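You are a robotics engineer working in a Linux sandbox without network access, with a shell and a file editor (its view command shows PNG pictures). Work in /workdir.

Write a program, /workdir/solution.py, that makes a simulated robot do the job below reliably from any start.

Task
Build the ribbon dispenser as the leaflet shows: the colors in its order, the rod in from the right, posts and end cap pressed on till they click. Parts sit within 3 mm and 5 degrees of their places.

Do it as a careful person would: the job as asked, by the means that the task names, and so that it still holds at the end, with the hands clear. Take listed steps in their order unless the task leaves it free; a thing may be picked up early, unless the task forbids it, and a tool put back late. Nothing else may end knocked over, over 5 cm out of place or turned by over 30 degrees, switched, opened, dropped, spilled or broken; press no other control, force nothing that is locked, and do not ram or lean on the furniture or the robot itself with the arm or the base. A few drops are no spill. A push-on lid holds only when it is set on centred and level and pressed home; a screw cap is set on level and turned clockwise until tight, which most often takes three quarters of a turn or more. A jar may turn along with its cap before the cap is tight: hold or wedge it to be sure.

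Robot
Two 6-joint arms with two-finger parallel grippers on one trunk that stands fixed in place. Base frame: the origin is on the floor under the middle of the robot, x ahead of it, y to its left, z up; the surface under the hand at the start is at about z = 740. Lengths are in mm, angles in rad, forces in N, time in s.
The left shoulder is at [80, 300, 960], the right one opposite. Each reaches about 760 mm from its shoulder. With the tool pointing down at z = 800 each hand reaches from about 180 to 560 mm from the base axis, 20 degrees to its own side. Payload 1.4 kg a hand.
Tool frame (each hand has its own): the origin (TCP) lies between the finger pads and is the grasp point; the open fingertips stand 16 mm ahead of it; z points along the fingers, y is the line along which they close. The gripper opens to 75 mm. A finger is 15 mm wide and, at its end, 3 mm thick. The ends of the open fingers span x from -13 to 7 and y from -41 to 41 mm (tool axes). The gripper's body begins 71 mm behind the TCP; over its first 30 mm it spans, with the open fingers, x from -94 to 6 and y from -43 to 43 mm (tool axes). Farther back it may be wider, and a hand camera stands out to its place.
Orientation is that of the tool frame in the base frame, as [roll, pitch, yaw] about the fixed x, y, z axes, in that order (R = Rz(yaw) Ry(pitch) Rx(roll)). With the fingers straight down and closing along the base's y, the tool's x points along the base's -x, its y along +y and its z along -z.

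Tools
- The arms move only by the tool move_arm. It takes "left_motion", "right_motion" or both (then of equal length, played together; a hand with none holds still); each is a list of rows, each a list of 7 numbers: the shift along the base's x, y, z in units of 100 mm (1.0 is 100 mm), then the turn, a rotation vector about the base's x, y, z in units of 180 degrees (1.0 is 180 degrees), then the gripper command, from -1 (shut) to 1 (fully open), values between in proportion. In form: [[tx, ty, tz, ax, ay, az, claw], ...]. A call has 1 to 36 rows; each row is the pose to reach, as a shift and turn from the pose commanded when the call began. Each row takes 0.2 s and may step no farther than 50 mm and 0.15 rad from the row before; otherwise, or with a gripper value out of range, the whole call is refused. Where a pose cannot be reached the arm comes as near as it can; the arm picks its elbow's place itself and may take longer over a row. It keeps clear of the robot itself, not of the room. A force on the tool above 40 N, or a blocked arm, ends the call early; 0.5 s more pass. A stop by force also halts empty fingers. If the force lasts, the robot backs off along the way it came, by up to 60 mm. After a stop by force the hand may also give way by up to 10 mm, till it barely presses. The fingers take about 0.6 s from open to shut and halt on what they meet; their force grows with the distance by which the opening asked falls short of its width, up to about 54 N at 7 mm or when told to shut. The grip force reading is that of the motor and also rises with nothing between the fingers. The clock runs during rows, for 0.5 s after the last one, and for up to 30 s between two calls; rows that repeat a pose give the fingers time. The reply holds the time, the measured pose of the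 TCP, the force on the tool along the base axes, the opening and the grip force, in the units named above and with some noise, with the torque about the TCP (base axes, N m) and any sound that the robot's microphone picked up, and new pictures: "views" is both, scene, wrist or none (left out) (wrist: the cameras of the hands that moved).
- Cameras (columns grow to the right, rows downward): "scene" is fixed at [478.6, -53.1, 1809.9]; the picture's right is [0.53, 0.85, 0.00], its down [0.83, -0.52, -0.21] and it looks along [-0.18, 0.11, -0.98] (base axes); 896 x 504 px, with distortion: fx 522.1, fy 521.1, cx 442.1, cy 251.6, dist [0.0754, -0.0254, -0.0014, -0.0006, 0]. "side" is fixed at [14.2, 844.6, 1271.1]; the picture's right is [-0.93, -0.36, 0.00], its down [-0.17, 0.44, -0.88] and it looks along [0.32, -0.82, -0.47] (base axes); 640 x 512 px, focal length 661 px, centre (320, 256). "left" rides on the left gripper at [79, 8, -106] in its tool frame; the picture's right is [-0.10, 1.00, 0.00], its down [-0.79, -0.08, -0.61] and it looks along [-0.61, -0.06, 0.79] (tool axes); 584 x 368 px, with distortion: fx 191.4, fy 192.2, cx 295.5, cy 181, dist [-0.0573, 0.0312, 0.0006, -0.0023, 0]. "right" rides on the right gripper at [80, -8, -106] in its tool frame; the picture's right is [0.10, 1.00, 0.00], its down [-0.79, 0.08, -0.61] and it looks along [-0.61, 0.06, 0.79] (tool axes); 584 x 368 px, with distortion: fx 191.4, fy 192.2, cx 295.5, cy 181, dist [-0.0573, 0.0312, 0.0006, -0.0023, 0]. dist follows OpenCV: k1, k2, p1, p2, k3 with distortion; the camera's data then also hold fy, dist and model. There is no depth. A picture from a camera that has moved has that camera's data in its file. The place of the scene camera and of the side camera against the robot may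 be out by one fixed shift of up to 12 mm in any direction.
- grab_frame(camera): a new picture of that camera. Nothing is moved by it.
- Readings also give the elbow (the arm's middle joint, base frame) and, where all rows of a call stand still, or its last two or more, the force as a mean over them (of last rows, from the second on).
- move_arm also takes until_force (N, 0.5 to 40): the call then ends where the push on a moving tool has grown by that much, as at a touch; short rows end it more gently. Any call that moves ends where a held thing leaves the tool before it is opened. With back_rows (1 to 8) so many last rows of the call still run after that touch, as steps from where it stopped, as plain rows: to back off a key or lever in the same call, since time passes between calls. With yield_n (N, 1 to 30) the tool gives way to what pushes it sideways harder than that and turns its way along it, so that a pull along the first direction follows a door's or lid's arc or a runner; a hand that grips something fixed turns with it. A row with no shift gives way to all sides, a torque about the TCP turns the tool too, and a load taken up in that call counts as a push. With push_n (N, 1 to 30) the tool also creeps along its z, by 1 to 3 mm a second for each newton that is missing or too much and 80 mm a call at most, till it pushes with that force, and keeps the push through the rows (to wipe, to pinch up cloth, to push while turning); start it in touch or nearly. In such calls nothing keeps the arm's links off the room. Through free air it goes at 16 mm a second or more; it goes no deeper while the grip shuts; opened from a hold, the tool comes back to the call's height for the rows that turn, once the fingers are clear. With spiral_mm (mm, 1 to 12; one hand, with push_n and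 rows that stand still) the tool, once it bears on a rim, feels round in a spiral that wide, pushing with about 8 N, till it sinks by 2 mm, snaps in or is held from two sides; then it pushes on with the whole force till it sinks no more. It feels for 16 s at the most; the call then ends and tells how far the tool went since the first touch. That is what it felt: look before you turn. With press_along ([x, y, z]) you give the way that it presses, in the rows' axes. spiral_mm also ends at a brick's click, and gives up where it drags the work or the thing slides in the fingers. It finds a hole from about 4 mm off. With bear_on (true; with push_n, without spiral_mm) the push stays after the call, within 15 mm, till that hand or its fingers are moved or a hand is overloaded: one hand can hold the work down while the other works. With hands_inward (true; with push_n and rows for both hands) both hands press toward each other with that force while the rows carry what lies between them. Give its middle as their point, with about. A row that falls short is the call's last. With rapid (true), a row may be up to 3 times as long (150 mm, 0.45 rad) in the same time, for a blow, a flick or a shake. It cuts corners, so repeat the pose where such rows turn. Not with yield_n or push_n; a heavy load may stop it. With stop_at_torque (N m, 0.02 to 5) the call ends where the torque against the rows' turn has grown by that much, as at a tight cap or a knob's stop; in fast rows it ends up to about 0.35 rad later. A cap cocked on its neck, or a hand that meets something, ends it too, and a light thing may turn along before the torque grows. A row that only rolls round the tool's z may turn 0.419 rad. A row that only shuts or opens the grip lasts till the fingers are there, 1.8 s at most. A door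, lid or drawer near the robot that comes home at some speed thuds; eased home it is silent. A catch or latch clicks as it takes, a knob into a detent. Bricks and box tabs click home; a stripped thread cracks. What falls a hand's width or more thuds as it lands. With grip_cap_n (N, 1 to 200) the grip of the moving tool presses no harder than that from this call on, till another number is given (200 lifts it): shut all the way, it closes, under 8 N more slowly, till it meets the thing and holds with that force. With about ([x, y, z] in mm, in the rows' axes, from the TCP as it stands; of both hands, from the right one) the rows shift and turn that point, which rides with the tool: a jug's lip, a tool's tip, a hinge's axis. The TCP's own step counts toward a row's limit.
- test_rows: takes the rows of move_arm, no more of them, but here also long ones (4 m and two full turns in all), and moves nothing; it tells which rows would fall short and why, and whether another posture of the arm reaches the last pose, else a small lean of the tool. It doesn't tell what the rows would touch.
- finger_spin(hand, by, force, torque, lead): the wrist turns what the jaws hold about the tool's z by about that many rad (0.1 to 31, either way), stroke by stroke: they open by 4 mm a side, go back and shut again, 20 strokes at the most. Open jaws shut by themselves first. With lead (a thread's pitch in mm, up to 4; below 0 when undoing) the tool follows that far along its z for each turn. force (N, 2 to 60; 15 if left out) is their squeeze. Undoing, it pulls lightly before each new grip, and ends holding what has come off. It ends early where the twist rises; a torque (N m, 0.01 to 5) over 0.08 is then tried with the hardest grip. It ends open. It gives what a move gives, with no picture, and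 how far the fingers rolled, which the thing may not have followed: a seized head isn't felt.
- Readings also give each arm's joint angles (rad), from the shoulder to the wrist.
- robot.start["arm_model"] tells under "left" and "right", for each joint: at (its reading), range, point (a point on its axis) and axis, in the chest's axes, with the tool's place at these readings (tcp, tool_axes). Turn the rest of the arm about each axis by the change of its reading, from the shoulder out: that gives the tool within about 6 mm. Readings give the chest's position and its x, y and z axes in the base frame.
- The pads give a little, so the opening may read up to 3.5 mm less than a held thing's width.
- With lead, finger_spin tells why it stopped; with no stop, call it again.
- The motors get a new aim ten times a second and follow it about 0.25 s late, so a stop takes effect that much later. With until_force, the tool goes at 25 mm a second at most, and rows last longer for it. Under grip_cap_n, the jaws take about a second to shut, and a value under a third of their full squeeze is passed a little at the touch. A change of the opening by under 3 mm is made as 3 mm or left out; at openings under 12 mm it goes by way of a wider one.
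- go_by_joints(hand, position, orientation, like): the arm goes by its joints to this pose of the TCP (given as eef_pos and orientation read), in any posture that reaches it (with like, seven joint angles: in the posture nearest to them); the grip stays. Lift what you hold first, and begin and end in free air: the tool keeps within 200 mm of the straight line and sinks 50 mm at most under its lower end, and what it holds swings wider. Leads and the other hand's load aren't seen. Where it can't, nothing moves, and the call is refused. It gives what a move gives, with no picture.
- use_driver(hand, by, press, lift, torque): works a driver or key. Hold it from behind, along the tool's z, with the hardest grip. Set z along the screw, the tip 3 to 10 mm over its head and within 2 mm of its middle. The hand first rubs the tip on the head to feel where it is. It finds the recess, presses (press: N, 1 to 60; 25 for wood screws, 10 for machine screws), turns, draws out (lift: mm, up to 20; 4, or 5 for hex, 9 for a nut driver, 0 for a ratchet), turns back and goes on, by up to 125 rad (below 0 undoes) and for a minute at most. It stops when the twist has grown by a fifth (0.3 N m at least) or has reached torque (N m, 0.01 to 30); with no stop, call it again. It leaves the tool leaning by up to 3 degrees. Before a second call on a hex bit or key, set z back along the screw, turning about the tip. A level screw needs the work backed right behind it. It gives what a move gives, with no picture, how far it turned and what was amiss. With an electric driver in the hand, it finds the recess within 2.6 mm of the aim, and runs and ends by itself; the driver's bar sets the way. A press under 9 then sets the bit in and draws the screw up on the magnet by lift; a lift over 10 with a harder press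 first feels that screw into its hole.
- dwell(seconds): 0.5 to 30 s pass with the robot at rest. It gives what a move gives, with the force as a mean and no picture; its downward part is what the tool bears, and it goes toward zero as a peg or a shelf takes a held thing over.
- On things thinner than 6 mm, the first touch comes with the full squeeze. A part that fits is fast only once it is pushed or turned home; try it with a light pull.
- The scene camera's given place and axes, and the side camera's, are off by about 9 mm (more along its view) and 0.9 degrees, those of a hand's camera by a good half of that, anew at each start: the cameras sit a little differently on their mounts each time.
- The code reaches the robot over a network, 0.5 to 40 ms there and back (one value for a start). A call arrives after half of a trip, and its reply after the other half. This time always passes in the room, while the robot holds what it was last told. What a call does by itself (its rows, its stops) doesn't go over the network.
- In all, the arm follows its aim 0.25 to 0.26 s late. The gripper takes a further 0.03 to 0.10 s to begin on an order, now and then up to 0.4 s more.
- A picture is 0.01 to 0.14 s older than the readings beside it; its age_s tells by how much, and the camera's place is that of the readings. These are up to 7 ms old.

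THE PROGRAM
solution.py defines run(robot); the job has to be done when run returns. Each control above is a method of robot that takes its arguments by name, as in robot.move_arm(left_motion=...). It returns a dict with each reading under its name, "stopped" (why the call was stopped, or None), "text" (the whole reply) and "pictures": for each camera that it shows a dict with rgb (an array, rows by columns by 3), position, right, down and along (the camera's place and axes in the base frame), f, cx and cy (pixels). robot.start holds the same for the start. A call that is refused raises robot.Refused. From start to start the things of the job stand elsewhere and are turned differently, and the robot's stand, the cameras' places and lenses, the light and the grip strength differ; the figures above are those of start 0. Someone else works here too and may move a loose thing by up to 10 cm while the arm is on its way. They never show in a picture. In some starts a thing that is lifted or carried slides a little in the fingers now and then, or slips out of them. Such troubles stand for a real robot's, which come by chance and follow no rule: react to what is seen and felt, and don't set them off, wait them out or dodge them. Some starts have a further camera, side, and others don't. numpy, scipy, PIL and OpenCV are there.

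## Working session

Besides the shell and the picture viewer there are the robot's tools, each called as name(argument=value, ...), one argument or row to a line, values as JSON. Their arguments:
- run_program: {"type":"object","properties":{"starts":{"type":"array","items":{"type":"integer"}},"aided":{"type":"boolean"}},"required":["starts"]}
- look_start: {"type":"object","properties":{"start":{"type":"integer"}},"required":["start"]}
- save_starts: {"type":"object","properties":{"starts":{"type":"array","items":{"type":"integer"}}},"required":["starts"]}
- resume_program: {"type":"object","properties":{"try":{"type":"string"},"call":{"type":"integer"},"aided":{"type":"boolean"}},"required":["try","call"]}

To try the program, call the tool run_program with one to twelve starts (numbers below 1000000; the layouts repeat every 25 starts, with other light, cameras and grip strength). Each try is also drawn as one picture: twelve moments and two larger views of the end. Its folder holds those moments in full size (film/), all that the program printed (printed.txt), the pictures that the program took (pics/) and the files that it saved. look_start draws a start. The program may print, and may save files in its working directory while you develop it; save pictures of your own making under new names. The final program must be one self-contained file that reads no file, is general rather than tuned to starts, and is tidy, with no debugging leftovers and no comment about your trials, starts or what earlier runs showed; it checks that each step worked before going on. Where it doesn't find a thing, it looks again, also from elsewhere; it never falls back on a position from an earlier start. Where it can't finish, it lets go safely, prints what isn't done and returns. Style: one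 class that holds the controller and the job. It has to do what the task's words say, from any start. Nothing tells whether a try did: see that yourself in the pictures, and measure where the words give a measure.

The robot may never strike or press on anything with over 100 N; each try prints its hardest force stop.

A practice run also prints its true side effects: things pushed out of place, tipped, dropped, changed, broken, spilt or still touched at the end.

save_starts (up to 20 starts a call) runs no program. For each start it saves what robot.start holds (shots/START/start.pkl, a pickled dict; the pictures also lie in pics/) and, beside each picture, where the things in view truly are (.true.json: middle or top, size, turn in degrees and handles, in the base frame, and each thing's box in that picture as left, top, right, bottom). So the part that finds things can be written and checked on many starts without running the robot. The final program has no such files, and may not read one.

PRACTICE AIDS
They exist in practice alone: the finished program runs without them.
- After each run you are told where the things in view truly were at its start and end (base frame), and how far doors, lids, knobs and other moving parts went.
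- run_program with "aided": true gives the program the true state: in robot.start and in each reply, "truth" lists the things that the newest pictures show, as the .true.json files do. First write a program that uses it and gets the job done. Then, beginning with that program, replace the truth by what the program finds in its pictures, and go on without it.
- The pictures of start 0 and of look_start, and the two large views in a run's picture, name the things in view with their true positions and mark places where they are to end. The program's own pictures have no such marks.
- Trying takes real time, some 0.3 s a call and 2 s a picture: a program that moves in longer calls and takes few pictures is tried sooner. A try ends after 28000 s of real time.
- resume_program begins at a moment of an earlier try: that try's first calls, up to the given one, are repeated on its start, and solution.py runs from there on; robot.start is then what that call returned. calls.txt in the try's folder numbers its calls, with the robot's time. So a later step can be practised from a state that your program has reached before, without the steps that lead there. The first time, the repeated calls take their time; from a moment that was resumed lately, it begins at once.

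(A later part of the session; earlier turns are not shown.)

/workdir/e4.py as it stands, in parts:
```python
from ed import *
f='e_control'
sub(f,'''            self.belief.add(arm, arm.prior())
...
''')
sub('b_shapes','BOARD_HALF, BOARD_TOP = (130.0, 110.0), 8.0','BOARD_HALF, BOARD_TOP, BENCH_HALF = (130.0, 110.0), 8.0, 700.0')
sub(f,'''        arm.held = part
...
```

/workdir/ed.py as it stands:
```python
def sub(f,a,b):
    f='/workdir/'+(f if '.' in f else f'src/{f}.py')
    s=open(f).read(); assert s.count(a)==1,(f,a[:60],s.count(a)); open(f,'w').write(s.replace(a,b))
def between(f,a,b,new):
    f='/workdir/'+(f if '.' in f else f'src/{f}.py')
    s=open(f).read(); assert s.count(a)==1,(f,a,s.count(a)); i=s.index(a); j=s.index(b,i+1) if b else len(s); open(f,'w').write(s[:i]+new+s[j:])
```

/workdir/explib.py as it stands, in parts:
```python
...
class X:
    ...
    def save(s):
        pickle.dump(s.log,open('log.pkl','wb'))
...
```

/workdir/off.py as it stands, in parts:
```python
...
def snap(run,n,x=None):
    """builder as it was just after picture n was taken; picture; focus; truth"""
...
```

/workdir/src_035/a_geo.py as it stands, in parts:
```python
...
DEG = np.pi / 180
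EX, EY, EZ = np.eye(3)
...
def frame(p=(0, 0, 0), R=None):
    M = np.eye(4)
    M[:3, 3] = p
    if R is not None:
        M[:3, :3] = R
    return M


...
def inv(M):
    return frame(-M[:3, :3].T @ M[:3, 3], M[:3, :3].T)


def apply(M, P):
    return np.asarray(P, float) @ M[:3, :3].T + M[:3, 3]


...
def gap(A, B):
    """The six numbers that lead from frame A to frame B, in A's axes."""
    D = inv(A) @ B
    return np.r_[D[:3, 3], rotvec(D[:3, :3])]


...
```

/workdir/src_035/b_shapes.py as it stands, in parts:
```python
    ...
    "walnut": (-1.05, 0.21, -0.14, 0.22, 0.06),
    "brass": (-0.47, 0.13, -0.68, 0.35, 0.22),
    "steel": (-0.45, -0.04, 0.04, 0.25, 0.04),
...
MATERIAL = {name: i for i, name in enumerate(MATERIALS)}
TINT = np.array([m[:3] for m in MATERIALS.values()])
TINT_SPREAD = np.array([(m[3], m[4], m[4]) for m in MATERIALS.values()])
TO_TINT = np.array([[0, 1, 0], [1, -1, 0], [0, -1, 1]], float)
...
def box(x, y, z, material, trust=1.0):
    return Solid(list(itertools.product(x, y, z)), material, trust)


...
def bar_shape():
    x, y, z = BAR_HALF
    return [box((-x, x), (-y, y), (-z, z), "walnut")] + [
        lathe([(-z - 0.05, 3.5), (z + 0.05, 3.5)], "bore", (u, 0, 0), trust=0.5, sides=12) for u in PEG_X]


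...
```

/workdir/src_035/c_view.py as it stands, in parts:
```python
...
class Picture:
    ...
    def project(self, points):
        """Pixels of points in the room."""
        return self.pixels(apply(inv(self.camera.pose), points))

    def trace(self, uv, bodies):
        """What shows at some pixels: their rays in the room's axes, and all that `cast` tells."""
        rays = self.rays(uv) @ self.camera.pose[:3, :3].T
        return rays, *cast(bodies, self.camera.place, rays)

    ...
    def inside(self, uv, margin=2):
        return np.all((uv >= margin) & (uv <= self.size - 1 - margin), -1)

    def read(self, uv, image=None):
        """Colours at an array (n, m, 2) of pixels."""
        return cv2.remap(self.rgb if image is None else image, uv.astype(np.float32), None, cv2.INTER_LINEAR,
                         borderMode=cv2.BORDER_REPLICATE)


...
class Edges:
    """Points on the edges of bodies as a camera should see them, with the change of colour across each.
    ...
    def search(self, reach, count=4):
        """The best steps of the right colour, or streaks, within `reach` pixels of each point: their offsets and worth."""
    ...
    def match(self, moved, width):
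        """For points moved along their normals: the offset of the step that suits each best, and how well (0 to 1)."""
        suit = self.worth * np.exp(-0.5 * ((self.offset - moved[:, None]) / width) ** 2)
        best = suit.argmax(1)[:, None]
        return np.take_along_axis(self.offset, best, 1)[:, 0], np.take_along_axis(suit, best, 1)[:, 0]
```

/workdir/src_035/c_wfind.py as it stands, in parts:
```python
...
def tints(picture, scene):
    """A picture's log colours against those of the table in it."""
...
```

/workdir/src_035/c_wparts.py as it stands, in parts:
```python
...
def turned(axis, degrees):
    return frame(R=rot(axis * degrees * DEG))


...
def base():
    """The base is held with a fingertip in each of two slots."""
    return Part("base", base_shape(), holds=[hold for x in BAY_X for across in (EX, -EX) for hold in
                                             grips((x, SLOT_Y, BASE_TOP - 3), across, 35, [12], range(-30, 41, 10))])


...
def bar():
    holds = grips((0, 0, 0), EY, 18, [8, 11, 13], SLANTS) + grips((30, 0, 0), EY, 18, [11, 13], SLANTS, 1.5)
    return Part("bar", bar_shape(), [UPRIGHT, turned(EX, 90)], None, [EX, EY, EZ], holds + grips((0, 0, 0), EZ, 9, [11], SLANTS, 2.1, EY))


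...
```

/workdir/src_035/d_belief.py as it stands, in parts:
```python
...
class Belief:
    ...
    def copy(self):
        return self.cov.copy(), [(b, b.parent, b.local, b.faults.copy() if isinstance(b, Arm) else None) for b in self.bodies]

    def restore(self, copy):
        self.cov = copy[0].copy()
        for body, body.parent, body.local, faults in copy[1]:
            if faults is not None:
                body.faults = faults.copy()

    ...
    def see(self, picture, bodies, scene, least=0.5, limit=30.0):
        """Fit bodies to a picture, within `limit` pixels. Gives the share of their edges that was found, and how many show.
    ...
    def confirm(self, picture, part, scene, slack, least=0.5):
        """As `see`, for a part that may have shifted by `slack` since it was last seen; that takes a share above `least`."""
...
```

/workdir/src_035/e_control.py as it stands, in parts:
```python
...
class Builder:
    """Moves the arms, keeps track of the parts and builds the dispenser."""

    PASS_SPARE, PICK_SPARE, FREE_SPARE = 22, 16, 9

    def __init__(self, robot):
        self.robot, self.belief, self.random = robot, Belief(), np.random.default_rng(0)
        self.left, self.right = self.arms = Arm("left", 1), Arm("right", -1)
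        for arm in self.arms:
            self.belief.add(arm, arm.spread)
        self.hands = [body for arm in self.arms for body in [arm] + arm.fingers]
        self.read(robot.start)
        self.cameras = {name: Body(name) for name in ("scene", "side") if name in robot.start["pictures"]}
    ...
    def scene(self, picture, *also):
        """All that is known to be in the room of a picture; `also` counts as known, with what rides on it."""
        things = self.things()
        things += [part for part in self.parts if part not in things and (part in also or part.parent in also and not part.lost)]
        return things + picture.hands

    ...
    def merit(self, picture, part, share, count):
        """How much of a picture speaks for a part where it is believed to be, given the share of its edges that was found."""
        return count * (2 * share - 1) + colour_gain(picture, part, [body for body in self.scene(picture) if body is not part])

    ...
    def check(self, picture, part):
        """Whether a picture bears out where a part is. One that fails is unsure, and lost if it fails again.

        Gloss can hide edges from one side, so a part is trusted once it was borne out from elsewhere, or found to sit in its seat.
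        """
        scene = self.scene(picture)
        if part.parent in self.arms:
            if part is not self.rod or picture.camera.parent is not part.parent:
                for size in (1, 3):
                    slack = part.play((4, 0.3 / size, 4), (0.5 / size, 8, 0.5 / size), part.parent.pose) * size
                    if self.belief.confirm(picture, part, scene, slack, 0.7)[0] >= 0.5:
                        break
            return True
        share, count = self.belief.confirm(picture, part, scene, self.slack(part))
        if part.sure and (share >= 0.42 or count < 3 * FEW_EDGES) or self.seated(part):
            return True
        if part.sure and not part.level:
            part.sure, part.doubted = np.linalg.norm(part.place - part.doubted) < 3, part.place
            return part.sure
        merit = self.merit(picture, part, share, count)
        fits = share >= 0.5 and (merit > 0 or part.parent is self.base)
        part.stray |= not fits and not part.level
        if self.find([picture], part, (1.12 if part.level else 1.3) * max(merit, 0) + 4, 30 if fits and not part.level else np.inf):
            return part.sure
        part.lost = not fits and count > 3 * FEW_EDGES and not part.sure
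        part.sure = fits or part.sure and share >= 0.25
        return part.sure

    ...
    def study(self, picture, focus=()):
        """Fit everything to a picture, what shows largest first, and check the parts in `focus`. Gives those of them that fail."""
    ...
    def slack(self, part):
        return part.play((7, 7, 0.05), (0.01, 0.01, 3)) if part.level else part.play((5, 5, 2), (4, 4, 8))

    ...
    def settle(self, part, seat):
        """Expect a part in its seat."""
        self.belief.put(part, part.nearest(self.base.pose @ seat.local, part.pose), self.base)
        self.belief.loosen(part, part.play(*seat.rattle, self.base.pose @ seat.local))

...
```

```bash
cd /workdir && cat off.py && cat t56.py && grep -n "fit bar" runs/035_start45/log.txt | head; awk '/fit bar/{f=1} f' runs/035_start45/log.txt | cut -c1-190 | head -50
```

```text
"""offline: load a state pickle with the current code"""
import sys,types,pickle,os,glob,time
code=''.join(open(f).read() for f in sorted(glob.glob('/workdir/src/*.py')))
m=types.ModuleType('<run_path>');exec(compile(code,'all.py','exec'),m.__dict__);sys.modules['<run_path>']=m
open('/workdir/all.py','w').write(code)
globals().update({k:v for k,v in m.__dict__.items() if not k.startswith('__')})
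np.set_printoptions(precision=2,suppress=True,linewidth=170)
def nm(o):
    return '<%d %d %d|yaw %d lean %d side %d>'%(*o[:3,3],np.arctan2(-o[0,1],o[1,1])/DEG,np.arctan2(-o[2,0],-o[2,2])/DEG,np.arcsin(np.clip(o[2,1],-1,1))/DEG)
_x=open('/workdir/xlib.py').read();exec(_x[_x.index('def refresh'):_x.index('def run(')])
def load(path):
    x=Builder.__new__(Builder);d,n=pickle.load(open(path,'rb'));x.__dict__.update(d)
    refresh(x)
    old=[s.part for s in x.seats];x.order and x.lay_out()
    for s,p in zip(x.seats,old): s.part=p
    return x
import json
def pic(path,camera=None,hands=()):
    d=json.load(open(path+'.json'));d['rgb']=cv2.imread(path+'.png')[...,::-1];return Picture(d,camera,hands)
def nominal_mount(run,arm):
    """camera pose in the read tool frame"""
    import glob
    d=pickle.load(open('/workdir/shots/%d/start.pkl'%int(run.split('start')[1]),'rb'))
    T=frame(d[arm.name+'_eef_pos'],Rotation.from_euler('xyz',d[arm.name+'_orientation']).as_matrix())
    return inv(T)@Picture(d['pictures'][arm.name]).pose
def pose_arm(x,run,arm,p):
    x.belief.moved(arm,joints(arm.side,p.pose@inv(nominal_mount(run,arm))))
def d6(d): return np.r_[d[:3],d[3:]/DEG]
def overlay(x,pic,out,k=2,bodies=None):
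    sc=x.scene(pic);E=Edges(pic,bodies or [b for b in sc if b.state is not None and b not in x.arms and b is not x.leaflet],sc);E.search(3)
    im=cv2.resize(pic.rgb[...,::-1].astype(np.uint8),None,fx=k,fy=k,interpolation=cv2.INTER_CUBIC)
    o,s=E.match(np.zeros(len(E.pixel)),1.0)
    for p,ss in zip(E.pixel,s):
        q=(p+.5)*k-.5
        cv2.circle(im,tuple(np.round(q*16).astype(int)),14,(0,255,0) if ss>.5 else (0,200,255) if ss>.15 else (0,0,255),-1,cv2.LINE_AA,4)
    cv2.imwrite(out,im)
class Fake:
    def __init__(s,n): s.start=pickle.load(open('/workdir/shots/%d/start.pkl'%n,'rb'))
def snap(run,n,x=None):
    """builder as it was just after picture n was taken; picture; focus; truth"""
    f=open(f'/workdir/runs/{run}/snap{n:03d}.pkl','rb');L,cam,d,truth,_=pickle.load(f)
    try: focus=pickle.load(f)
    except EOFError: focus=[]
    if x is None:
        r=Fake(int(run.split('start')[1])%25)
        if 'side' not in [b[0] for b in L['bodies']]: r.start['pictures'].pop('side',None)
        else: r.start['pictures'].setdefault('side',r.start['pictures']['scene'])
        x=Builder(r)
    B=x.belief
    if len(L['bodies'])>len(B.bodies): B.put(x.leaflet,np.eye(4))
    B.cov=L['cov'].copy()
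    for b,(name,state,par,local,v) in zip(B.bodies,L['bodies']):
        assert b.name==name,(b.name,name);b.parent=None if par is None else B.bodies[par];b.local=local;b.__dict__.update({k:(w.copy() if isinstance(w,np.ndarray) else w) for k,w in v.items()})
    for a,h in zip(x.arms,L['held']): a.held=None if h is None else x.parts[h];a.set_width(a.width)
    x.order,x.edge,x.wall=L['order'],L['edge'],L['wall']
    if L['seated']:
        x.lay_out()
        for s,k in zip(x.seats,L['seated']): s.part=None if k is None else x.parts[k]
    d=dict(d);d['rgb']=cv2.imdecode(d['rgb'],1);c=(x.cameras|{a.name:a.camera for a in x.arms})[cam]
    return x,Picture(d,c,x.hands),[x.parts[k] for k in focus],truth
"""merits of seated parts in the inspection pictures"""
from off import *
import re
for f in sys.argv[1:]:
    L=open(f+'/log.txt').read()
    if ' inspect' not in L: continue
    run=f.split('/')[-1];ns=[int(n) for n in re.findall(r'v(\d+) [lr] \[base,divi,divi',L)][-2:];tot=0
    for n in ns:
        x,p,focus,truth=snap(run,n)
        for s in x.seats:
            if s.part.lost or x.misfit(s.part,s)[0]>8: s.part.lost=False;x.settle(s.part,s)
        x.study(p,focus)
        tot=tot+np.array([colour_gain(p,s.part,[b for b in x.scene(p) if b is not s.part]) for s in x.seats]+[(lambda r:r[1]*(2*r[0]-.8))(x.belief.see(p,[s.part],x.scene(p),2)) for s in x.seats]).reshape(2,-1)
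    print(run[1:3]+run[9:].rjust(3),' '.join('%4d'%v for v in tot[0]),'|',' '.join('%3d'%v for v in tot[1]))
354:359 603s fit bar
451:420 746s fit bar
528:    misfit bar [-0.  0. -0.] [-0. -0. -0.] doubt [0.5 0.5 0.5 0.5 0.5 0.5]
563:    misfit bar [ 0.6  0.  -0.5] [ 0.6 -0.  -0.4] doubt [0.6 0.6 0.7 0.8 0.6 0.5]
577:    misfit bar [ 0.6  0.  -0.5] [ 0.6 -0.  -0.4] doubt [0.6 0.6 0.7 0.8 0.6 0.5]
359 603s fit bar
359 603s prepare bar bar
  plan -> (right <1 0 7|yaw 180 lean 10 side 0> 18 <325 121 798|yaw 89 lean 10 side 0> None) 0.0s
359 603s take right bar <1 0 7|yaw 180 lean 10 side 0> 18 16
    v86 r [bar] rod 8 base8 bar9 divi9 
    shut 16.8 56.9
    v87 r [base,bar] base6 base6 spoo9 yell7 purp6 gree7 pink7 bar7 bar7 divi8 divi9 divi8 divi8 
366 614s insert right bar <325 121 798|yaw 89 lean 10 side 0>
      off 28.5 [-3.5 -3.3  0. ] F [-0.1 -0.4 -0.7]
    v88 r [base,bar] base6 base7 spoo8 purp7 yell7 gree7 pink7 bar4 bar4 bar4 bar4 divi8 divi9 divi7 divi9 divi8 
      off 12.0 [ 0.4 -1.2  0. ] F [ 0.2 -0.6 -0.1]
      off 12.1 [-0.4  0.8  0. ] F [-1.2 -0.1  0.1]
      off 3.5 [0.5 0.4 0. ] F [-1.7 -0.3  0.3]
      off -0.8 [-0.1  0.3  0. ] F [-0.7  0.9  3. ]
    v89 r [base,bar] base7 base7 spoo9 purp7 yell7 gree7 pink7 bar2 bar2 divi8 divi8 divi7 divi8 divi8 MISSED bar
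  vantage -> (3.0 <280 129 852|yaw -110 lean 15 side 7>) 0.2s
  vantage -> (2.4 <281 137 852|yaw 80 lean 15 side -5>) 0.1s
    v90 find1 bar False [325.3 123.6 790.6] z [-0.0, -0.0, 1.0] x [-0.01, -1.0, -0.0] 0.1s [] [327]
    v90 r [bar] base5 spoo8 yell8 gree7 pink8 purp7 divi9 divi8 divi9 divi4 bar2 bar2 MISSED bar
  vantage -> (6.8 <351 194 880|yaw -74 lean 7 side 7>) 0.2s
  vantage -> (5.7 <353 43 921|yaw 139 lean 5 side -6>) 0.2s
    v91 r [] base8 spoo8 rod 9 purp8 yell8 gree8 pink8 rod7 post6 divi8 divi7 end 9 divi7 divi7 divi7 
    v91 find1 bar False [325.3 123.5 790.6] z [-0.0, -0.0, 1.0] x [-0.01, -1.0, -0.0] 0.2s [0] []
378 630s park left
378 630s park right
    v92 s [] spoo8 base9 rod 9 pink7 gree8 yell8 purp8 rod5 end 9 post3 post3 divi6 divi6 divi9 divi9 divi9 
    v92 find1 bar False [325.3 123.4 790.6] z [-0.0, -0.0, 1.0] x [-0.01, -1.0, -0.0] 0.3s [0] []
    v93 s [] spoo9 base7 rod 9 pink7 gree8 yell7 purp8 end 7 post9 divi9 post2 divi7 divi9 divi7 divi8 
    v93 find1 bar False [325.3 123.4 790.6] z [-0.0, -0.0, 1.0] x [-0.01, -1.0, -0.0] 0.2s [] []
  vantage -> (5.5 <328 -43 881|yaw -2 lean 4 side -8>) 0.2s
  vantage -> (5.1 <420 -75 894|yaw 87 lean 16 side -4>) 0.2s
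    v94 r [] base8 spoo8 rod 9 purp7 yell6 gree7 rod7 pink7 post5 divi8 divi7 divi7 divi6 post3 divi7 
    v94 find1 bar True [305.5 198.5 756.5] z [-0.0, 0.0, 1.0] x [0.04, 1.0, -0.0] 0.6s [9, 0] []
383 644s pinpoint bar
  vantage -> (2.7 <291 202 848|yaw -43 lean 23 side 0>) 0.1s
  vantage -> (2.8 <287 110 849|yaw 99 lean 20 side 2>) 0.1s
    v95 l [] base7 rod 7 spoo8 pink8 gree8 yell7 purp8 post7 end 8 divi8 divi9 divi8 divi8 divi7 
  vantage -> (3.9 <317 169 853|yaw 73 lean 15 side -2>) 0.1s
  vantage -> (3.1 <240 109 850|yaw 100 lean 25 side 0>) 0.1s
385 649s park left
    v96 r [] spoo8 base4 gree7 pink8 yell7 post3 divi8 divi9 divi8 divi9 
  vantage -> (5.3 <315 185 861|yaw -121 lean 8 side 2>) 0.2s
  vantage -> (5.7 <337 122 854|yaw 161 lean 24 side -10>) 0.1s
388 657s park right
    v97 l [] base6 rod 8 pink8 gree8 yell7 purp8 end 6 post4 divi8 divi7 divi7 divi7 divi8 
    v97 find3 bar False [305.6 198.4 756.5] z [-0.0, 0.0, 1.0] x [0.04, 1.0, -0.0] 1.2s [0, -347] [40, 90]
  vantage -> (5.4 <400 272 910|yaw -117 lean 5 side 0>) 0.3s
  vantage -> (8.8 <257 201 871|yaw 72 lean 22 side 1>) 0.2s
    v98 l [] base7 rod 8 spoo8 pink7 gree8 yell6 purp3 end 6 post7 divi8 divi7 divi8 divi3 post4 divi8 
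    v98 find1 bar True [309.7 109.1 765.9] z [1.0, 0.01, 0.0] x [-0.01, 1.0, -0.03] 0.3s [57, 47, 44] []
```

```bash
cd /workdir && rm -f tmp/a.png; python3 - <<'E'
from off import *
ims=[]
for n in (89,90):
    x,p,f,t=snap('035_start45',n)
    x.study(p,[x.base])
    x.bar.lost=False
    sc=x.scene(p);E=Edges(p,[x.bar],sc);E.search(3)
    o,s=E.match(np.zeros(len(E.pixel)),1.0)
    uv=p.project(apply(x.bar.pose,x.bar.points));lo=np.maximum(uv.min(0)-15,0).astype(int);hi=np.minimum(uv.max(0)+15,p.size).astype(int)
    k=3
    raw=cv2.resize(np.clip(p.rgb[...,::-1]*1.4,0,255).astype(np.uint8),None,fx=k,fy=k,interpolation=cv2.INTER_CUBIC)
    im=raw.copy()
    for q,ss,v in zip(E.pixel,s,E.vague):
        q=(q+.5)*k-.5
        cv2.circle(im,tuple(np.round(q*16).astype(int)),20,(0,255,0) if ss>.5 else (0,200,255) if ss>.15 else (255,0,0) if v else (0,0,255),-1,cv2.LINE_AA,4)
    for a in (raw,im): ims.append(a[lo[1]*k:hi[1]*k,lo[0]*k:hi[0]*k])
    print(n,len(s),E.vague.mean(),E.trust.sum(),(s*E.trust).sum()/E.trust.sum())
W=max(i.shape[1] for i in ims)
cv2.imwrite('tmp/a.png',np.vstack([np.pad(i,((0,4),(0,W-i.shape[1]),(0,0))) for i in ims]))
E
```

```text
89 242 0.09090909090909091 194.63169125296034 0.15537053126120254
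90 195 0.3230769230769231 141.59614630014116 0.21963184949612785
```

View /workdir/tmp/a.png

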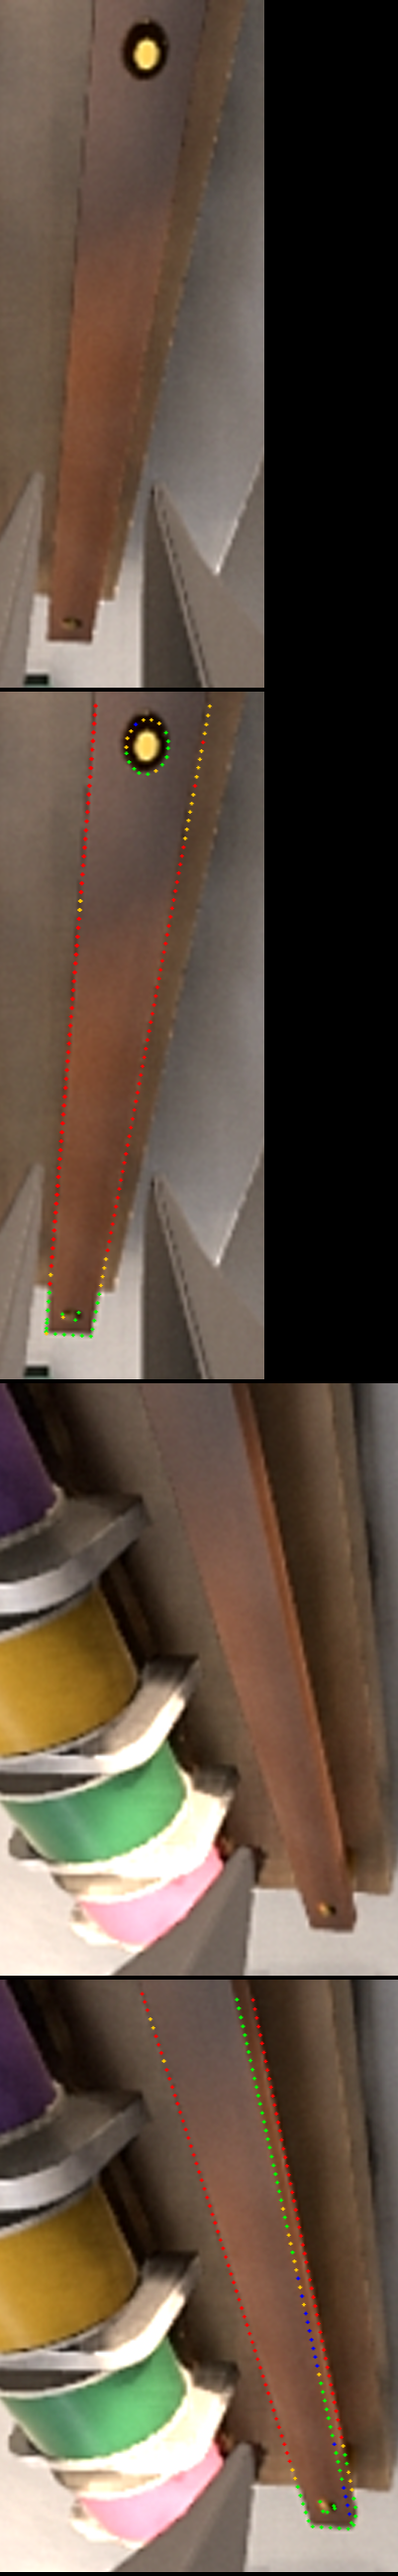

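```bash
cd /workdir && ls runs | tr '\n' ' ' | cut -c1-3000; echo; cat > t57.py <<'E'
"""colour step across bar / wood edges in the picture after the bar is let go"""
from off import *
import re
for f in sorted(glob.glob('runs/0[23][0-9]_start*')):
    if not os.path.exists(f+'/snap001.pkl'): continue
    L=open(f+'/log.txt').read()
    m=re.search(r'insert \w+ bar.*?off -?[0-2]\.\d[^\n]*\n\s+v(\d+) [lr] \[base,bar\]([^\n]*)',L,re.S)
    if not m: continue
    run=f.split('/')[-1]
    try: x,p,focus,truth=snap(run,int(m[1]))
    except Exception as e: print(run,'x',str(e)[:40]);continue
    x.study(p,focus);x.bar.lost=False
    sc=x.scene(p);E=Edges(p,[x.bar],sc)
    a,b=(E.pixel+s*2.5*E.normal for s in(-1,1))
    ma,mb=(p.trace(u,sc)[3] for u in(a,b));ua,ub=(p.trace(u,sc)[4] for u in(a,b))
    ta,tb=(np.log(p.read(u[None])[0]+6)@TO_TINT.T for u in(a,b))
    W,O=MATERIAL['walnut'],MATERIAL['wood']
    d=np.r_[(ta-tb)[(ma==W)&(mb==O)&(ua>.9)&(ub>.9)],(tb-ta)[(mb==W)&(ma==O)&(ua>.9)&(ub>.9)]]
    if len(d)>5: print(run,len(d),np.percentile(d,(15,50,85),0).T.round(2).ravel(),re.findall(r'bar\d+',m[2]))
E
python3 t57.py
```

```text
003_start0 004_start0 004_start10 004_start12 004_start2 004_start3 004_start8 005_start2 006_start0 007_start0 008_start23 009_start23 010_start23 011_start23 012_start23 013_start23 014_start23 015_start23 016_start23 017_start23 018_start17 018_start8 019_start17 020_start1 020_start17 020_start4 020_start8 021_start1 021_start17 021_start4 021_start8 022_start0 022_start14 022_start16 022_start19 022_start25 022_start34 022_start4 022_start7 023_start1 023_start17 023_start19 023_start8 024_start11 024_start14 024_start19 024_start20 024_start34 024_start6 025_start11 025_start13 025_start15 025_start2 025_start5 025_start9 026_start0 026_start10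 026_start12 026_start3 026_start4 026_start7 027_start16 027_start18 027_start21 027_start22 027_start23 027_start24 028_start21 029_start21 030_start18 030_start23 030_start24 030_start3 031_start24 031_start3 032_start1 032_start16 032_start18 032_start23 032_start4 032_start8 033_start1 033_start11 033_start13 033_start18 033_start6 033_start8 034_start14 034_start15 034_start2 034_start20 034_start5 034_start9 035_start40 035_start41 035_start42 035_start43 035_start44 035_start45 035_start46 035_start47 

025_start11 144 [-0.82 -0.36 -0.03 -0.03  0.09  0.16 -0.01  0.08  0.2 ] ['bar6', 'bar6']
025_start13 143 [-0.63 -0.38 -0.19  0.01  0.07  0.13  0.03  0.08  0.16] ['bar7', 'bar7']
025_start15 120 [-0.75 -0.36 -0.12  0.01  0.06  0.11  0.04  0.08  0.15] ['bar7', 'bar7']
025_start2 136 [-0.43 -0.3  -0.16 -0.01  0.01  0.07  0.06  0.1   0.13] ['bar7', 'bar7']
025_start5 143 [-0.76 -0.21 -0.15 -0.06  0.04  0.08  0.05  0.08  0.16] ['bar6', 'bar6']
026_start0 143 [-0.58 -0.31 -0.25 -0.01  0.02  0.09  0.04  0.09  0.12] ['bar8', 'bar7']
026_start10 196 [-0.52 -0.13  0.02  0.02  0.1   0.15 -0.03  0.04  0.12] ['bar4', 'bar4']
026_start12 143 [-0.56 -0.19 -0.09 -0.05  0.01  0.06  0.07  0.11  0.16] ['bar6', 'bar6']
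026_start3 135 [-0.9  -0.49 -0.31 -0.03  0.03  0.07  0.06  0.08  0.13] ['bar8', 'bar8']
026_start4 201 [-0.6  -0.14  0.02  0.    0.06  0.12 -0.    0.05  0.14] ['bar6', 'bar4']
026_start7 219 [-0.63 -0.22  0.06 -0.02  0.06  0.12  0.01  0.07  0.14] ['bar5', 'bar6']
027_start16 141 [-0.68 -0.3  -0.17 -0.04  0.04  0.09  0.04  0.1   0.17] ['bar7', 'bar6']
027_start18 143 [-0.51 -0.32 -0.18 -0.02  0.02  0.1   0.04  0.1   0.12] ['bar8', 'bar8']
027_start21 141 [-0.59 -0.41 -0.28 -0.01  0.02  0.1   0.04  0.09  0.11] ['bar8']
027_start22 145 [-0.49 -0.3  -0.14  0.    0.03  0.09  0.04  0.09  0.13] ['bar6', 'bar6']
027_start23 142 [-0.57 -0.36 -0.3  -0.    0.03  0.08  0.05  0.09  0.12] ['bar8']
027_start24 222 [-0.51 -0.35 -0.21 -0.01  0.02  0.1   0.03  0.1   0.13] ['bar7', 'bar7']
030_start18 141 [-0.48 -0.36 -0.25 -0.03 -0.    0.03  0.1   0.12  0.17] ['bar8']
030_start23 144 [-0.56 -0.36 -0.26 -0.    0.03  0.08  0.06  0.1   0.13] ['bar8']
030_start24 187 [-0.65 -0.46 -0.22  0.01  0.06  0.12  0.01  0.07  0.13] ['bar8', 'bar8']
030_start3 137 [-0.87 -0.5  -0.37 -0.02  0.02  0.08  0.06  0.09  0.13] ['bar9']
034_start14 141 [-0.53 -0.25  0.   -0.04  0.01  0.05  0.07  0.12  0.15] ['bar6', 'bar6']
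034_start15 118 [-0.67 -0.38 -0.12  0.    0.06  0.1   0.03  0.09  0.14] ['bar7', 'bar7']
034_start20 117 [-0.73 -0.29 -0.17 -0.02  0.05  0.09  0.03  0.08  0.15] ['bar6', 'bar6']
034_start5 211 [-0.58 -0.21 -0.15 -0.03  0.04  0.09  0.04  0.07  0.15] ['bar6', 'bar6']
034_start9 143 [-0.63 -0.29 -0.18  0.03  0.06  0.14  0.01  0.08  0.11] ['bar6', 'bar6']
035_start40 123 [-0.85 -0.38 -0.06  0.    0.04  0.1   0.03  0.09  0.16] ['bar7', 'bar7']
035_start41 142 [-0.74 -0.41 -0.03  0.01  0.11  0.16 -0.02  0.03  0.21] ['bar6', 'bar6']
035_start42 149 [-0.59 -0.28 -0.16 -0.04  0.03  0.09  0.06  0.1   0.18] ['bar8', 'bar8']
035_start43 149 [-0.49 -0.29 -0.16 -0.02  0.01  0.07  0.07  0.11  0.13] ['bar7', 'bar7']
035_start44 198 [-0.53 -0.39 -0.23  0.    0.05  0.13 -0.02  0.07  0.11] ['bar7', 'bar7']
035_start45 199 [-0.09 -0.02  0.06  0.06  0.13  0.21 -0.09  0.01  0.07] ['bar2', 'bar2']
035_start46 139 [-0.53 -0.38 -0.3  -0.01  0.02  0.09  0.03  0.08  0.12] ['bar7', 'bar7']
035_start47 207 [-0.45 -0.29 -0.2  -0.    0.02  0.06  0.06  0.09  0.12] ['bar7', 'bar7']
```

```bash
cd /workdir && cat > t58.py <<'E'
"""tints of walnut faces over many pictures"""
from off import *
import re
rng=np.random.default_rng(0);D=[]
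for f in sorted(glob.glob('runs/02[5-7]_start*')+glob.glob('runs/035_start*')):
    if not os.path.exists(f+'/snap001.pkl'): continue
    L=open(f+'/log.txt').read();run=f.split('/')[-1]
    ns=[int(n) for n in re.findall(r'v(\d+) [lr] \[[^\n]* bar[6-9]',L)]
    if run=='035_start45': ns+=[89,90]*3
    for n in rng.permutation(ns)[:7]:
        try: x,p,focus,truth=snap(run,int(n))
        except Exception as e: continue
        x.bar.lost=False;x.study(p);sc=x.scene(p);T=tints(p,sc)
        for k,part in enumerate((x.bar,x.cap)):
            if part.lost: continue
            uv=p.project(apply(part.pose,part.points));uv=rng.uniform(uv.min(0),uv.max(0),(1500,2));uv=uv[p.inside(uv,4)]
            if not len(uv): continue
            R=[p.trace(uv+d,sc) for d in((0,0),(2,0),(-2,0),(0,2),(0,-2))]
            ok=np.all([(r[2]==sc.index(part))&(r[3]==MATERIAL['walnut'])&(abs(r[4]-R[0][4])<.3) for r in R],0)
            if ok.sum()>5:
                i=np.flatnonzero(ok)[:40];t=p.read(uv[i][None],T)[0]
                D+=[(k,int(part.parent is x.base),u,*tt) for u,tt in zip(R[0][4][i],t)]
D=np.array(D);np.save('tmp/walnut.npy',D)
for k in(0,1):
  for b in(0,1):
    for lo,hi in((.9,1.1),(.4,.9),(-1,.4)):
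        d=D[(D[:,0]==k)&(D[:,1]==b)&(D[:,2]>lo)&(D[:,2]<=hi),3:]
        if len(d)>10: print('bar cap'.split()[k],b,lo,len(d),d.mean(0),d.std(0),np.corrcoef(d.T)[[0,0,1],[1,2,2]])
E
time python3 t58.py
```

```text
bar 0 0.9 5531 [-1.11  0.21 -0.11] [0.2  0.05 0.05] [-0.55  0.52 -0.79]
bar 0 -1 1043 [-1.72  0.17 -0.17] [0.22 0.07 0.06] [-0.16  0.35 -0.52]
bar 1 0.9 440 [-0.88  0.15 -0.04] [0.37 0.07 0.06] [-0.77  0.64 -0.91]
cap 0 0.9 410 [-1.08  0.23 -0.12] [0.29 0.07 0.08] [-0.45  0.59 -0.83]
cap 0 0.4 690 [-1.21  0.21 -0.12] [0.29 0.09 0.1 ] [-0.54  0.6  -0.82]
cap 0 -1 1038 [-1.85  0.22 -0.23] [0.25 0.06 0.08] [-0.27  0.63 -0.4 ]
cap 1 0.9 199 [-1.22  0.24 -0.14] [0.17 0.05 0.05] [-0.64  0.66 -0.84]
cap 1 0.4 226 [-1.42  0.27 -0.17] [0.21 0.06 0.07] [-0.46  0.38 -0.79]
cap 1 -1 135 [-1.81  0.29 -0.21] [0.29 0.06 0.07] [-0.6   0.49 -0.56]
real	1m6.656s
user	1m6.388s
sys	0m0.385s
```

```bash
cd /workdir && cat > t59.py <<'E'
"""share of the bar's edges under variants of the walnut model"""
from off import *
import re
rng=np.random.default_rng(0);D=[]
V=[(-1.05,.21,-.14,.22,.06),(-1.05,.24,-.15,.33,.045),(-1.0,.25,-.15,.35,.04),(-.9,.25,-.15,.3,.035),(-.8,.25,-.13,.3,.04),(-.8,.24,-.15,.25,.03)]
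W=MATERIAL['walnut']
for f in sorted(glob.glob('runs/02[5-7]_start*')+glob.glob('runs/03[45]_start*')):
    if not os.path.exists(f+'/snap001.pkl'): continue
    L=open(f+'/log.txt').read();run=f.split('/')[-1]
    ns=[int(n) for n in re.findall(r'v(\d+) [lr] \[(?:base,)?bar\]',L)][:5]+[int(n) for n in re.findall(r'v(\d+) [lr] \[base,divi,divi',L)][-2:]
    for n in ns:
        try: x,p,focus,truth=snap(run,int(n))
        except Exception as e: continue
        if x.bar.lost or x.bar.stray and run!='035_start45': continue
        x.bar.lost=True;x.study(p,[q for q in focus if q is not x.bar]);x.bar.lost=False;sc=x.scene(p);b=x.belief.copy();row=[]
        for v in V:
            TINT[W]=v[:3];TINT_SPREAD[W]=(v[3],v[4],v[4]);x.belief.restore(b)
            s,c=x.belief.see(p,[x.bar],sc,0.0);P=inv(p.camera.pose)@x.bar.pose
            if not row: P0=P
            row.append((s,c,np.linalg.norm(gap(P0,P)[:3]),np.linalg.norm(gap(P0,P)[3:])/DEG))
        TINT[W]=V[0][:3];TINT_SPREAD[W]=(V[0][3],V[0][4],V[0][4])
        kind=0 if x.bar.parent is x.base else 1 if x.bar.parent in x.arms else 2
        if row[0][1]>15: D.append((kind,np.array(row)))
        if row[0][1]>15 and min(r[0] for r in row)<.45: print(run,n,kind,np.array(row)[:,0])
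for k in range(3):
    d=np.array([r for kk,r in D if kk==k]);print('seat hand board'.split()[k],len(d));print(' mean',d[:,:,0].mean(0),'p5',np.percentile(d[:,:,0],5,0),'\n shift',d[:,:,2].mean(0),d[:,:,2].max(0),'turn',d[:,:,3].mean(0))
E
time python3 t59.py
```

```text
025_start15 81 0 [0.37 0.45 0.48 0.51 0.54 0.57]
026_start10 113 0 [0.42 0.49 0.55 0.57 0.54 0.57]
026_start10 121 0 [0.36 0.43 0.46 0.49 0.5  0.53]
026_start3 83 0 [0.34 0.43 0.47 0.48 0.49 0.51]
026_start4 93 0 [0.37 0.49 0.51 0.56 0.61 0.61]
026_start7 94 0 [0.63 0.45 0.43 0.45 0.43 0.45]
034_start15 116 0 [0.4  0.53 0.57 0.61 0.63 0.66]
034_start2 197 2 [0.18 0.13 0.13 0.14 0.16 0.19]
034_start2 198 2 [0.14 0.11 0.1  0.13 0.11 0.16]
034_start20 132 0 [0.51 0.36 0.35 0.37 0.39 0.38]
035_start40 89 0 [0.19 0.24 0.27 0.3  0.33 0.34]
035_start45 88 1 [0.41 0.48 0.51 0.54 0.51 0.56]
035_start45 89 0 [0.2  0.32 0.39 0.42 0.39 0.42]
035_start45 90 0 [0.23 0.2  0.24 0.25 0.23 0.24]
035_start45 134 0 [0.18 0.3  0.37 0.37 0.38 0.38]
035_start45 135 0 [0.19 0.34 0.42 0.45 0.47 0.47]
seat 89
 mean [0.61 0.62 0.64 0.67 0.65 0.69] p5 [0.27 0.35 0.41 0.43 0.41 0.43] 
 shift [0.   0.09 0.1  0.11 0.13 0.12] [0.   0.42 0.41 0.43 0.42 0.44] turn [0.   0.17 0.19 0.19 0.23 0.2 ]
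hand 62
 mean [0.81 0.81 0.81 0.82 0.79 0.83] p5 [0.63 0.66 0.66 0.67 0.66 0.69] 
 shift [0.   0.17 0.24 0.23 0.35 0.27] [0.   0.77 0.98 1.04 1.37 1.22] turn [0.   0.15 0.19 0.19 0.31 0.23]
board 34
 mean [0.81 0.8  0.79 0.8  0.8  0.8 ] p5 [0.52 0.5  0.49 0.5  0.52 0.52] 
 shift [0.   0.08 0.09 0.08 0.07 0.06] [0.   1.14 1.24 1.25 1.03 1.06] turn [0.   0.03 0.03 0.02 0.04 0.02]
real	1m33.318s
user	1m33.029s
sys	0m0.377s
```

```bash
cd /workdir && cat > t60.py <<'E'
"""share and merit of a bar that is in its seat, absent, or displaced"""
from off import *
import re
V=(-.8,.24,-.15,.25,.03)
W=MATERIAL['walnut'];TINT[W]=V[:3];TINT_SPREAD[W]=(V[3],V[4],V[4])
D={k:[] for k in('present','absent','yawed','tilted')}
for f in sorted(glob.glob('runs/02[5-7]_start*')+glob.glob('runs/03[45]_start*')):
    if not os.path.exists(f+'/snap001.pkl'): continue
    L=open(f+'/log.txt').read();run=f.split('/')[-1]
    m=re.search(r'insert \w+ bar.*?off -?[0-2]\.\d[^\n]*\n\s+v(\d+) [lr] \[base,bar\]([^\n]*)',L,re.S)
    if not m: continue
    ns=[(int(m[1]),'present')]+[(int(n),'present') for n in re.findall(r'v(\d+) [lr] \[base,divi,divi',L)][-2:]+[(int(n),'absent') for n in re.findall(r'v(\d+) [lr] \[base,post\]',L)[-3:]]
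    for n,kind in ns:
        try: x,p,focus,truth=snap(run,int(n))
        except Exception as e: continue
        x.bar.lost=True;x.study(p,[q for q in focus if q is not x.bar]);x.bar.lost=False;b=x.belief.copy()
        for k in [kind]+['yawed','tilted']*(kind=='present'):
            x.belief.restore(b);x.settle(x.bar,x.seats[-1]);s=np.random.choice([-1,1]);piv=frame((84*s,0,0))
            if k=='yawed': x.bar.local=x.bar.local@piv@turned(EZ,np.random.choice([-4,4]))@inv(piv)
            if k=='tilted': x.bar.local=x.bar.local@piv@turned(EY,3.4*s*np.sign(x.bar.local[2,2]))@inv(piv)
            sc=x.scene(p);P=x.bar.pose;near=x.belief.see(p,[x.bar],sc,2);s,c=x.belief.confirm(p,x.bar,sc,x.slack(x.bar))
            if c>15: D[k].append((near[0],s,x.merit(p,x.bar,s+.1,c),np.linalg.norm(gap(P,x.bar.pose)[:3])))
for k,d in D.items(): print(k,len(d));print(np.percentile(d,(0,5,25,50,75,95,100),0).T)
E
time python3 t60.py
```

```text
present 90
[[  0.37   0.45   0.62   0.73   0.79   0.87   0.89]
 [  0.37   0.45   0.62   0.73   0.79   0.87   0.89]
 [  0.36  42.76 132.15 204.11 322.66 425.34 649.97]
 [  0.     0.     0.27   0.4    0.5    0.72   1.07]]
absent 90
[[   0.      0.01    0.05    0.08    0.14    0.19    0.23]
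 [   0.01    0.03    0.06    0.11    0.16    0.54    0.61]
 [-905.56 -579.35 -261.21 -213.89 -170.34  -39.79   28.63]
 [   0.      0.      0.      0.      0.     13.2    22.54]]
yawed 90
[[  0.05   0.1    0.19   0.28   0.36   0.74   0.88]
 [  0.1    0.24   0.59   0.72   0.79   0.86   0.9 ]
 [-64.38 -23.5   84.77 195.99 304.83 413.52 641.84]
 [  0.     0.     4.59   5.54   6.02   6.51   7.88]]
tilted 90
[[  0.21   0.41   0.61   0.7    0.76   0.83   0.85]
 [  0.21   0.41   0.61   0.7    0.76   0.83   0.85]
 [-64.16  32.87 138.01 198.9  313.27 419.27 610.98]
 [  0.     0.     0.42   0.63   1.21   2.02   2.38]]
real	1m40.479s
user	1m40.371s
sys	0m0.244s
```

```bash
cd /workdir && python3 - <<'E'
from ed import *
sub('b_shapes','''    "brass": (''','''    "varnish": (-0.80, 0.24, -0.15, 0.25, 0.03),
    "brass": (''')
sub('b_shapes','''box((-x, x), (-y, y), (-z, z), "walnut")''','''box((-x, x), (-y, y), (-z, z), "varnish")''')
sub('e_control','''        share, count = self.belief.confirm(picture, part, scene, self.slack(part))
        if part.sure and''','''        share, count = self.belief.confirm(picture, part, scene, self.slack(part))
        if part is self.bar and part.parent is self.base:
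            share += self.WOOD_ON_WOOD
        if part.sure and''')
sub('e_control','''    PASS_SPARE, PICK_SPARE, FREE_SPARE = 22, 16, 9
''','''    # By how many mm the fingers open wider than a part to take it from the other hand, to pick it up and to let it go.
    PASS_SPARE, PICK_SPARE, FREE_SPARE = 22, 16, 9
    # The share of the bar's edges that may fail to show against the base.
    WOOD_ON_WOOD = 0.14
''')
E
grep -n "HALT" runs/035_start42/log.txt runs/035_start43/log.txt runs/035_start47/log.txt; n=$(grep -n "HALT the post is not" runs/035_start43/log.txt | head -1 | cut -d: -f1); sed -n "$((n-8)),$((n+14))p" runs/035_start43/log.txt | cut -c1-170
```

```text
runs/035_start42/log.txt:118:HALT stopped in row 7 (left hand): the held thing left the tool; the commanded pose is now the measured one
runs/035_start42/log.txt:205:HALT the divider does not find its way in
runs/035_start43/log.txt:104:HALT the divider jams short of its seat
runs/035_start43/log.txt:274:HALT the post is not where it was
runs/035_start47/log.txt:107:HALT the divider does not sit right
  plan -> (right <-11 0 0|yaw 0 lean -180 side -90> 30 <314 -143 758|yaw 44 lean 10 side 0> <315 -142 747|yaw 134 lean 90 side 0>) 3.9s
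265 422s take right post <-11 0 0|yaw 0 lean -180 side -90> 30
    v74 r [post] rod 9 spoo9 rod7 bar9 post7 post6 end 9 post9 
    shut 29.1 53.8
270 434s set_down right <314 -143 758|yaw 44 lean 10 side 0> <315 -142 747|yaw 134 lean 90 side 0>
    v75 r [post] base7 rod 9 post8 divi10 rod10 bar9 post9 
    v76 find1 post True [ 312.9 -145.6  748.2] z [0.64, -0.77, 0.03] x [-0.01, -0.05, -1.0] 1.2s [74, 72, 68] [16]
    v76 r [post] base8 rod 9 purp1 divi8 rod9 bar9 post10 post3 post6 MISSED post
HALT the post is not where it was
276 441s prepare post post
276 441s pinpoint post
  vantage -> (3.2 <322 -72 871|yaw -150 lean 24 side 5>) 0.1s
  vantage -> (2.3 <325 -126 852|yaw 58 lean 19 side -2>) 0.1s
277 445s park left
    v77 r [] base9 spoo10 rod 9 purp8 yell8 gree7 pink8 divi9 divi9 rod10 divi8 divi9 bar9 divi7 
  vantage -> (3.9 <288 -112 853|yaw -104 lean 18 side 3>) 0.1s
  vantage -> (4.3 <286 -63 854|yaw -21 lean 18 side -6>) 0.2s
280 454s park right
    v78 l [] rod 9 base7 rod8 bar8 divi8 purp7 
  vantage -> (5.9 <245 -130 854|yaw -45 lean 24 side -5>) 0.1s
  vantage -> (5.4 <364 -127 853|yaw 118 lean 25 side 0>) 0.1s
283 465s park left
    v79 r [] base9 spoo9 rod 10 purp8 yell8 gree8 pink8 divi9 divi9 divi6 divi9 divi7 post8 
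```

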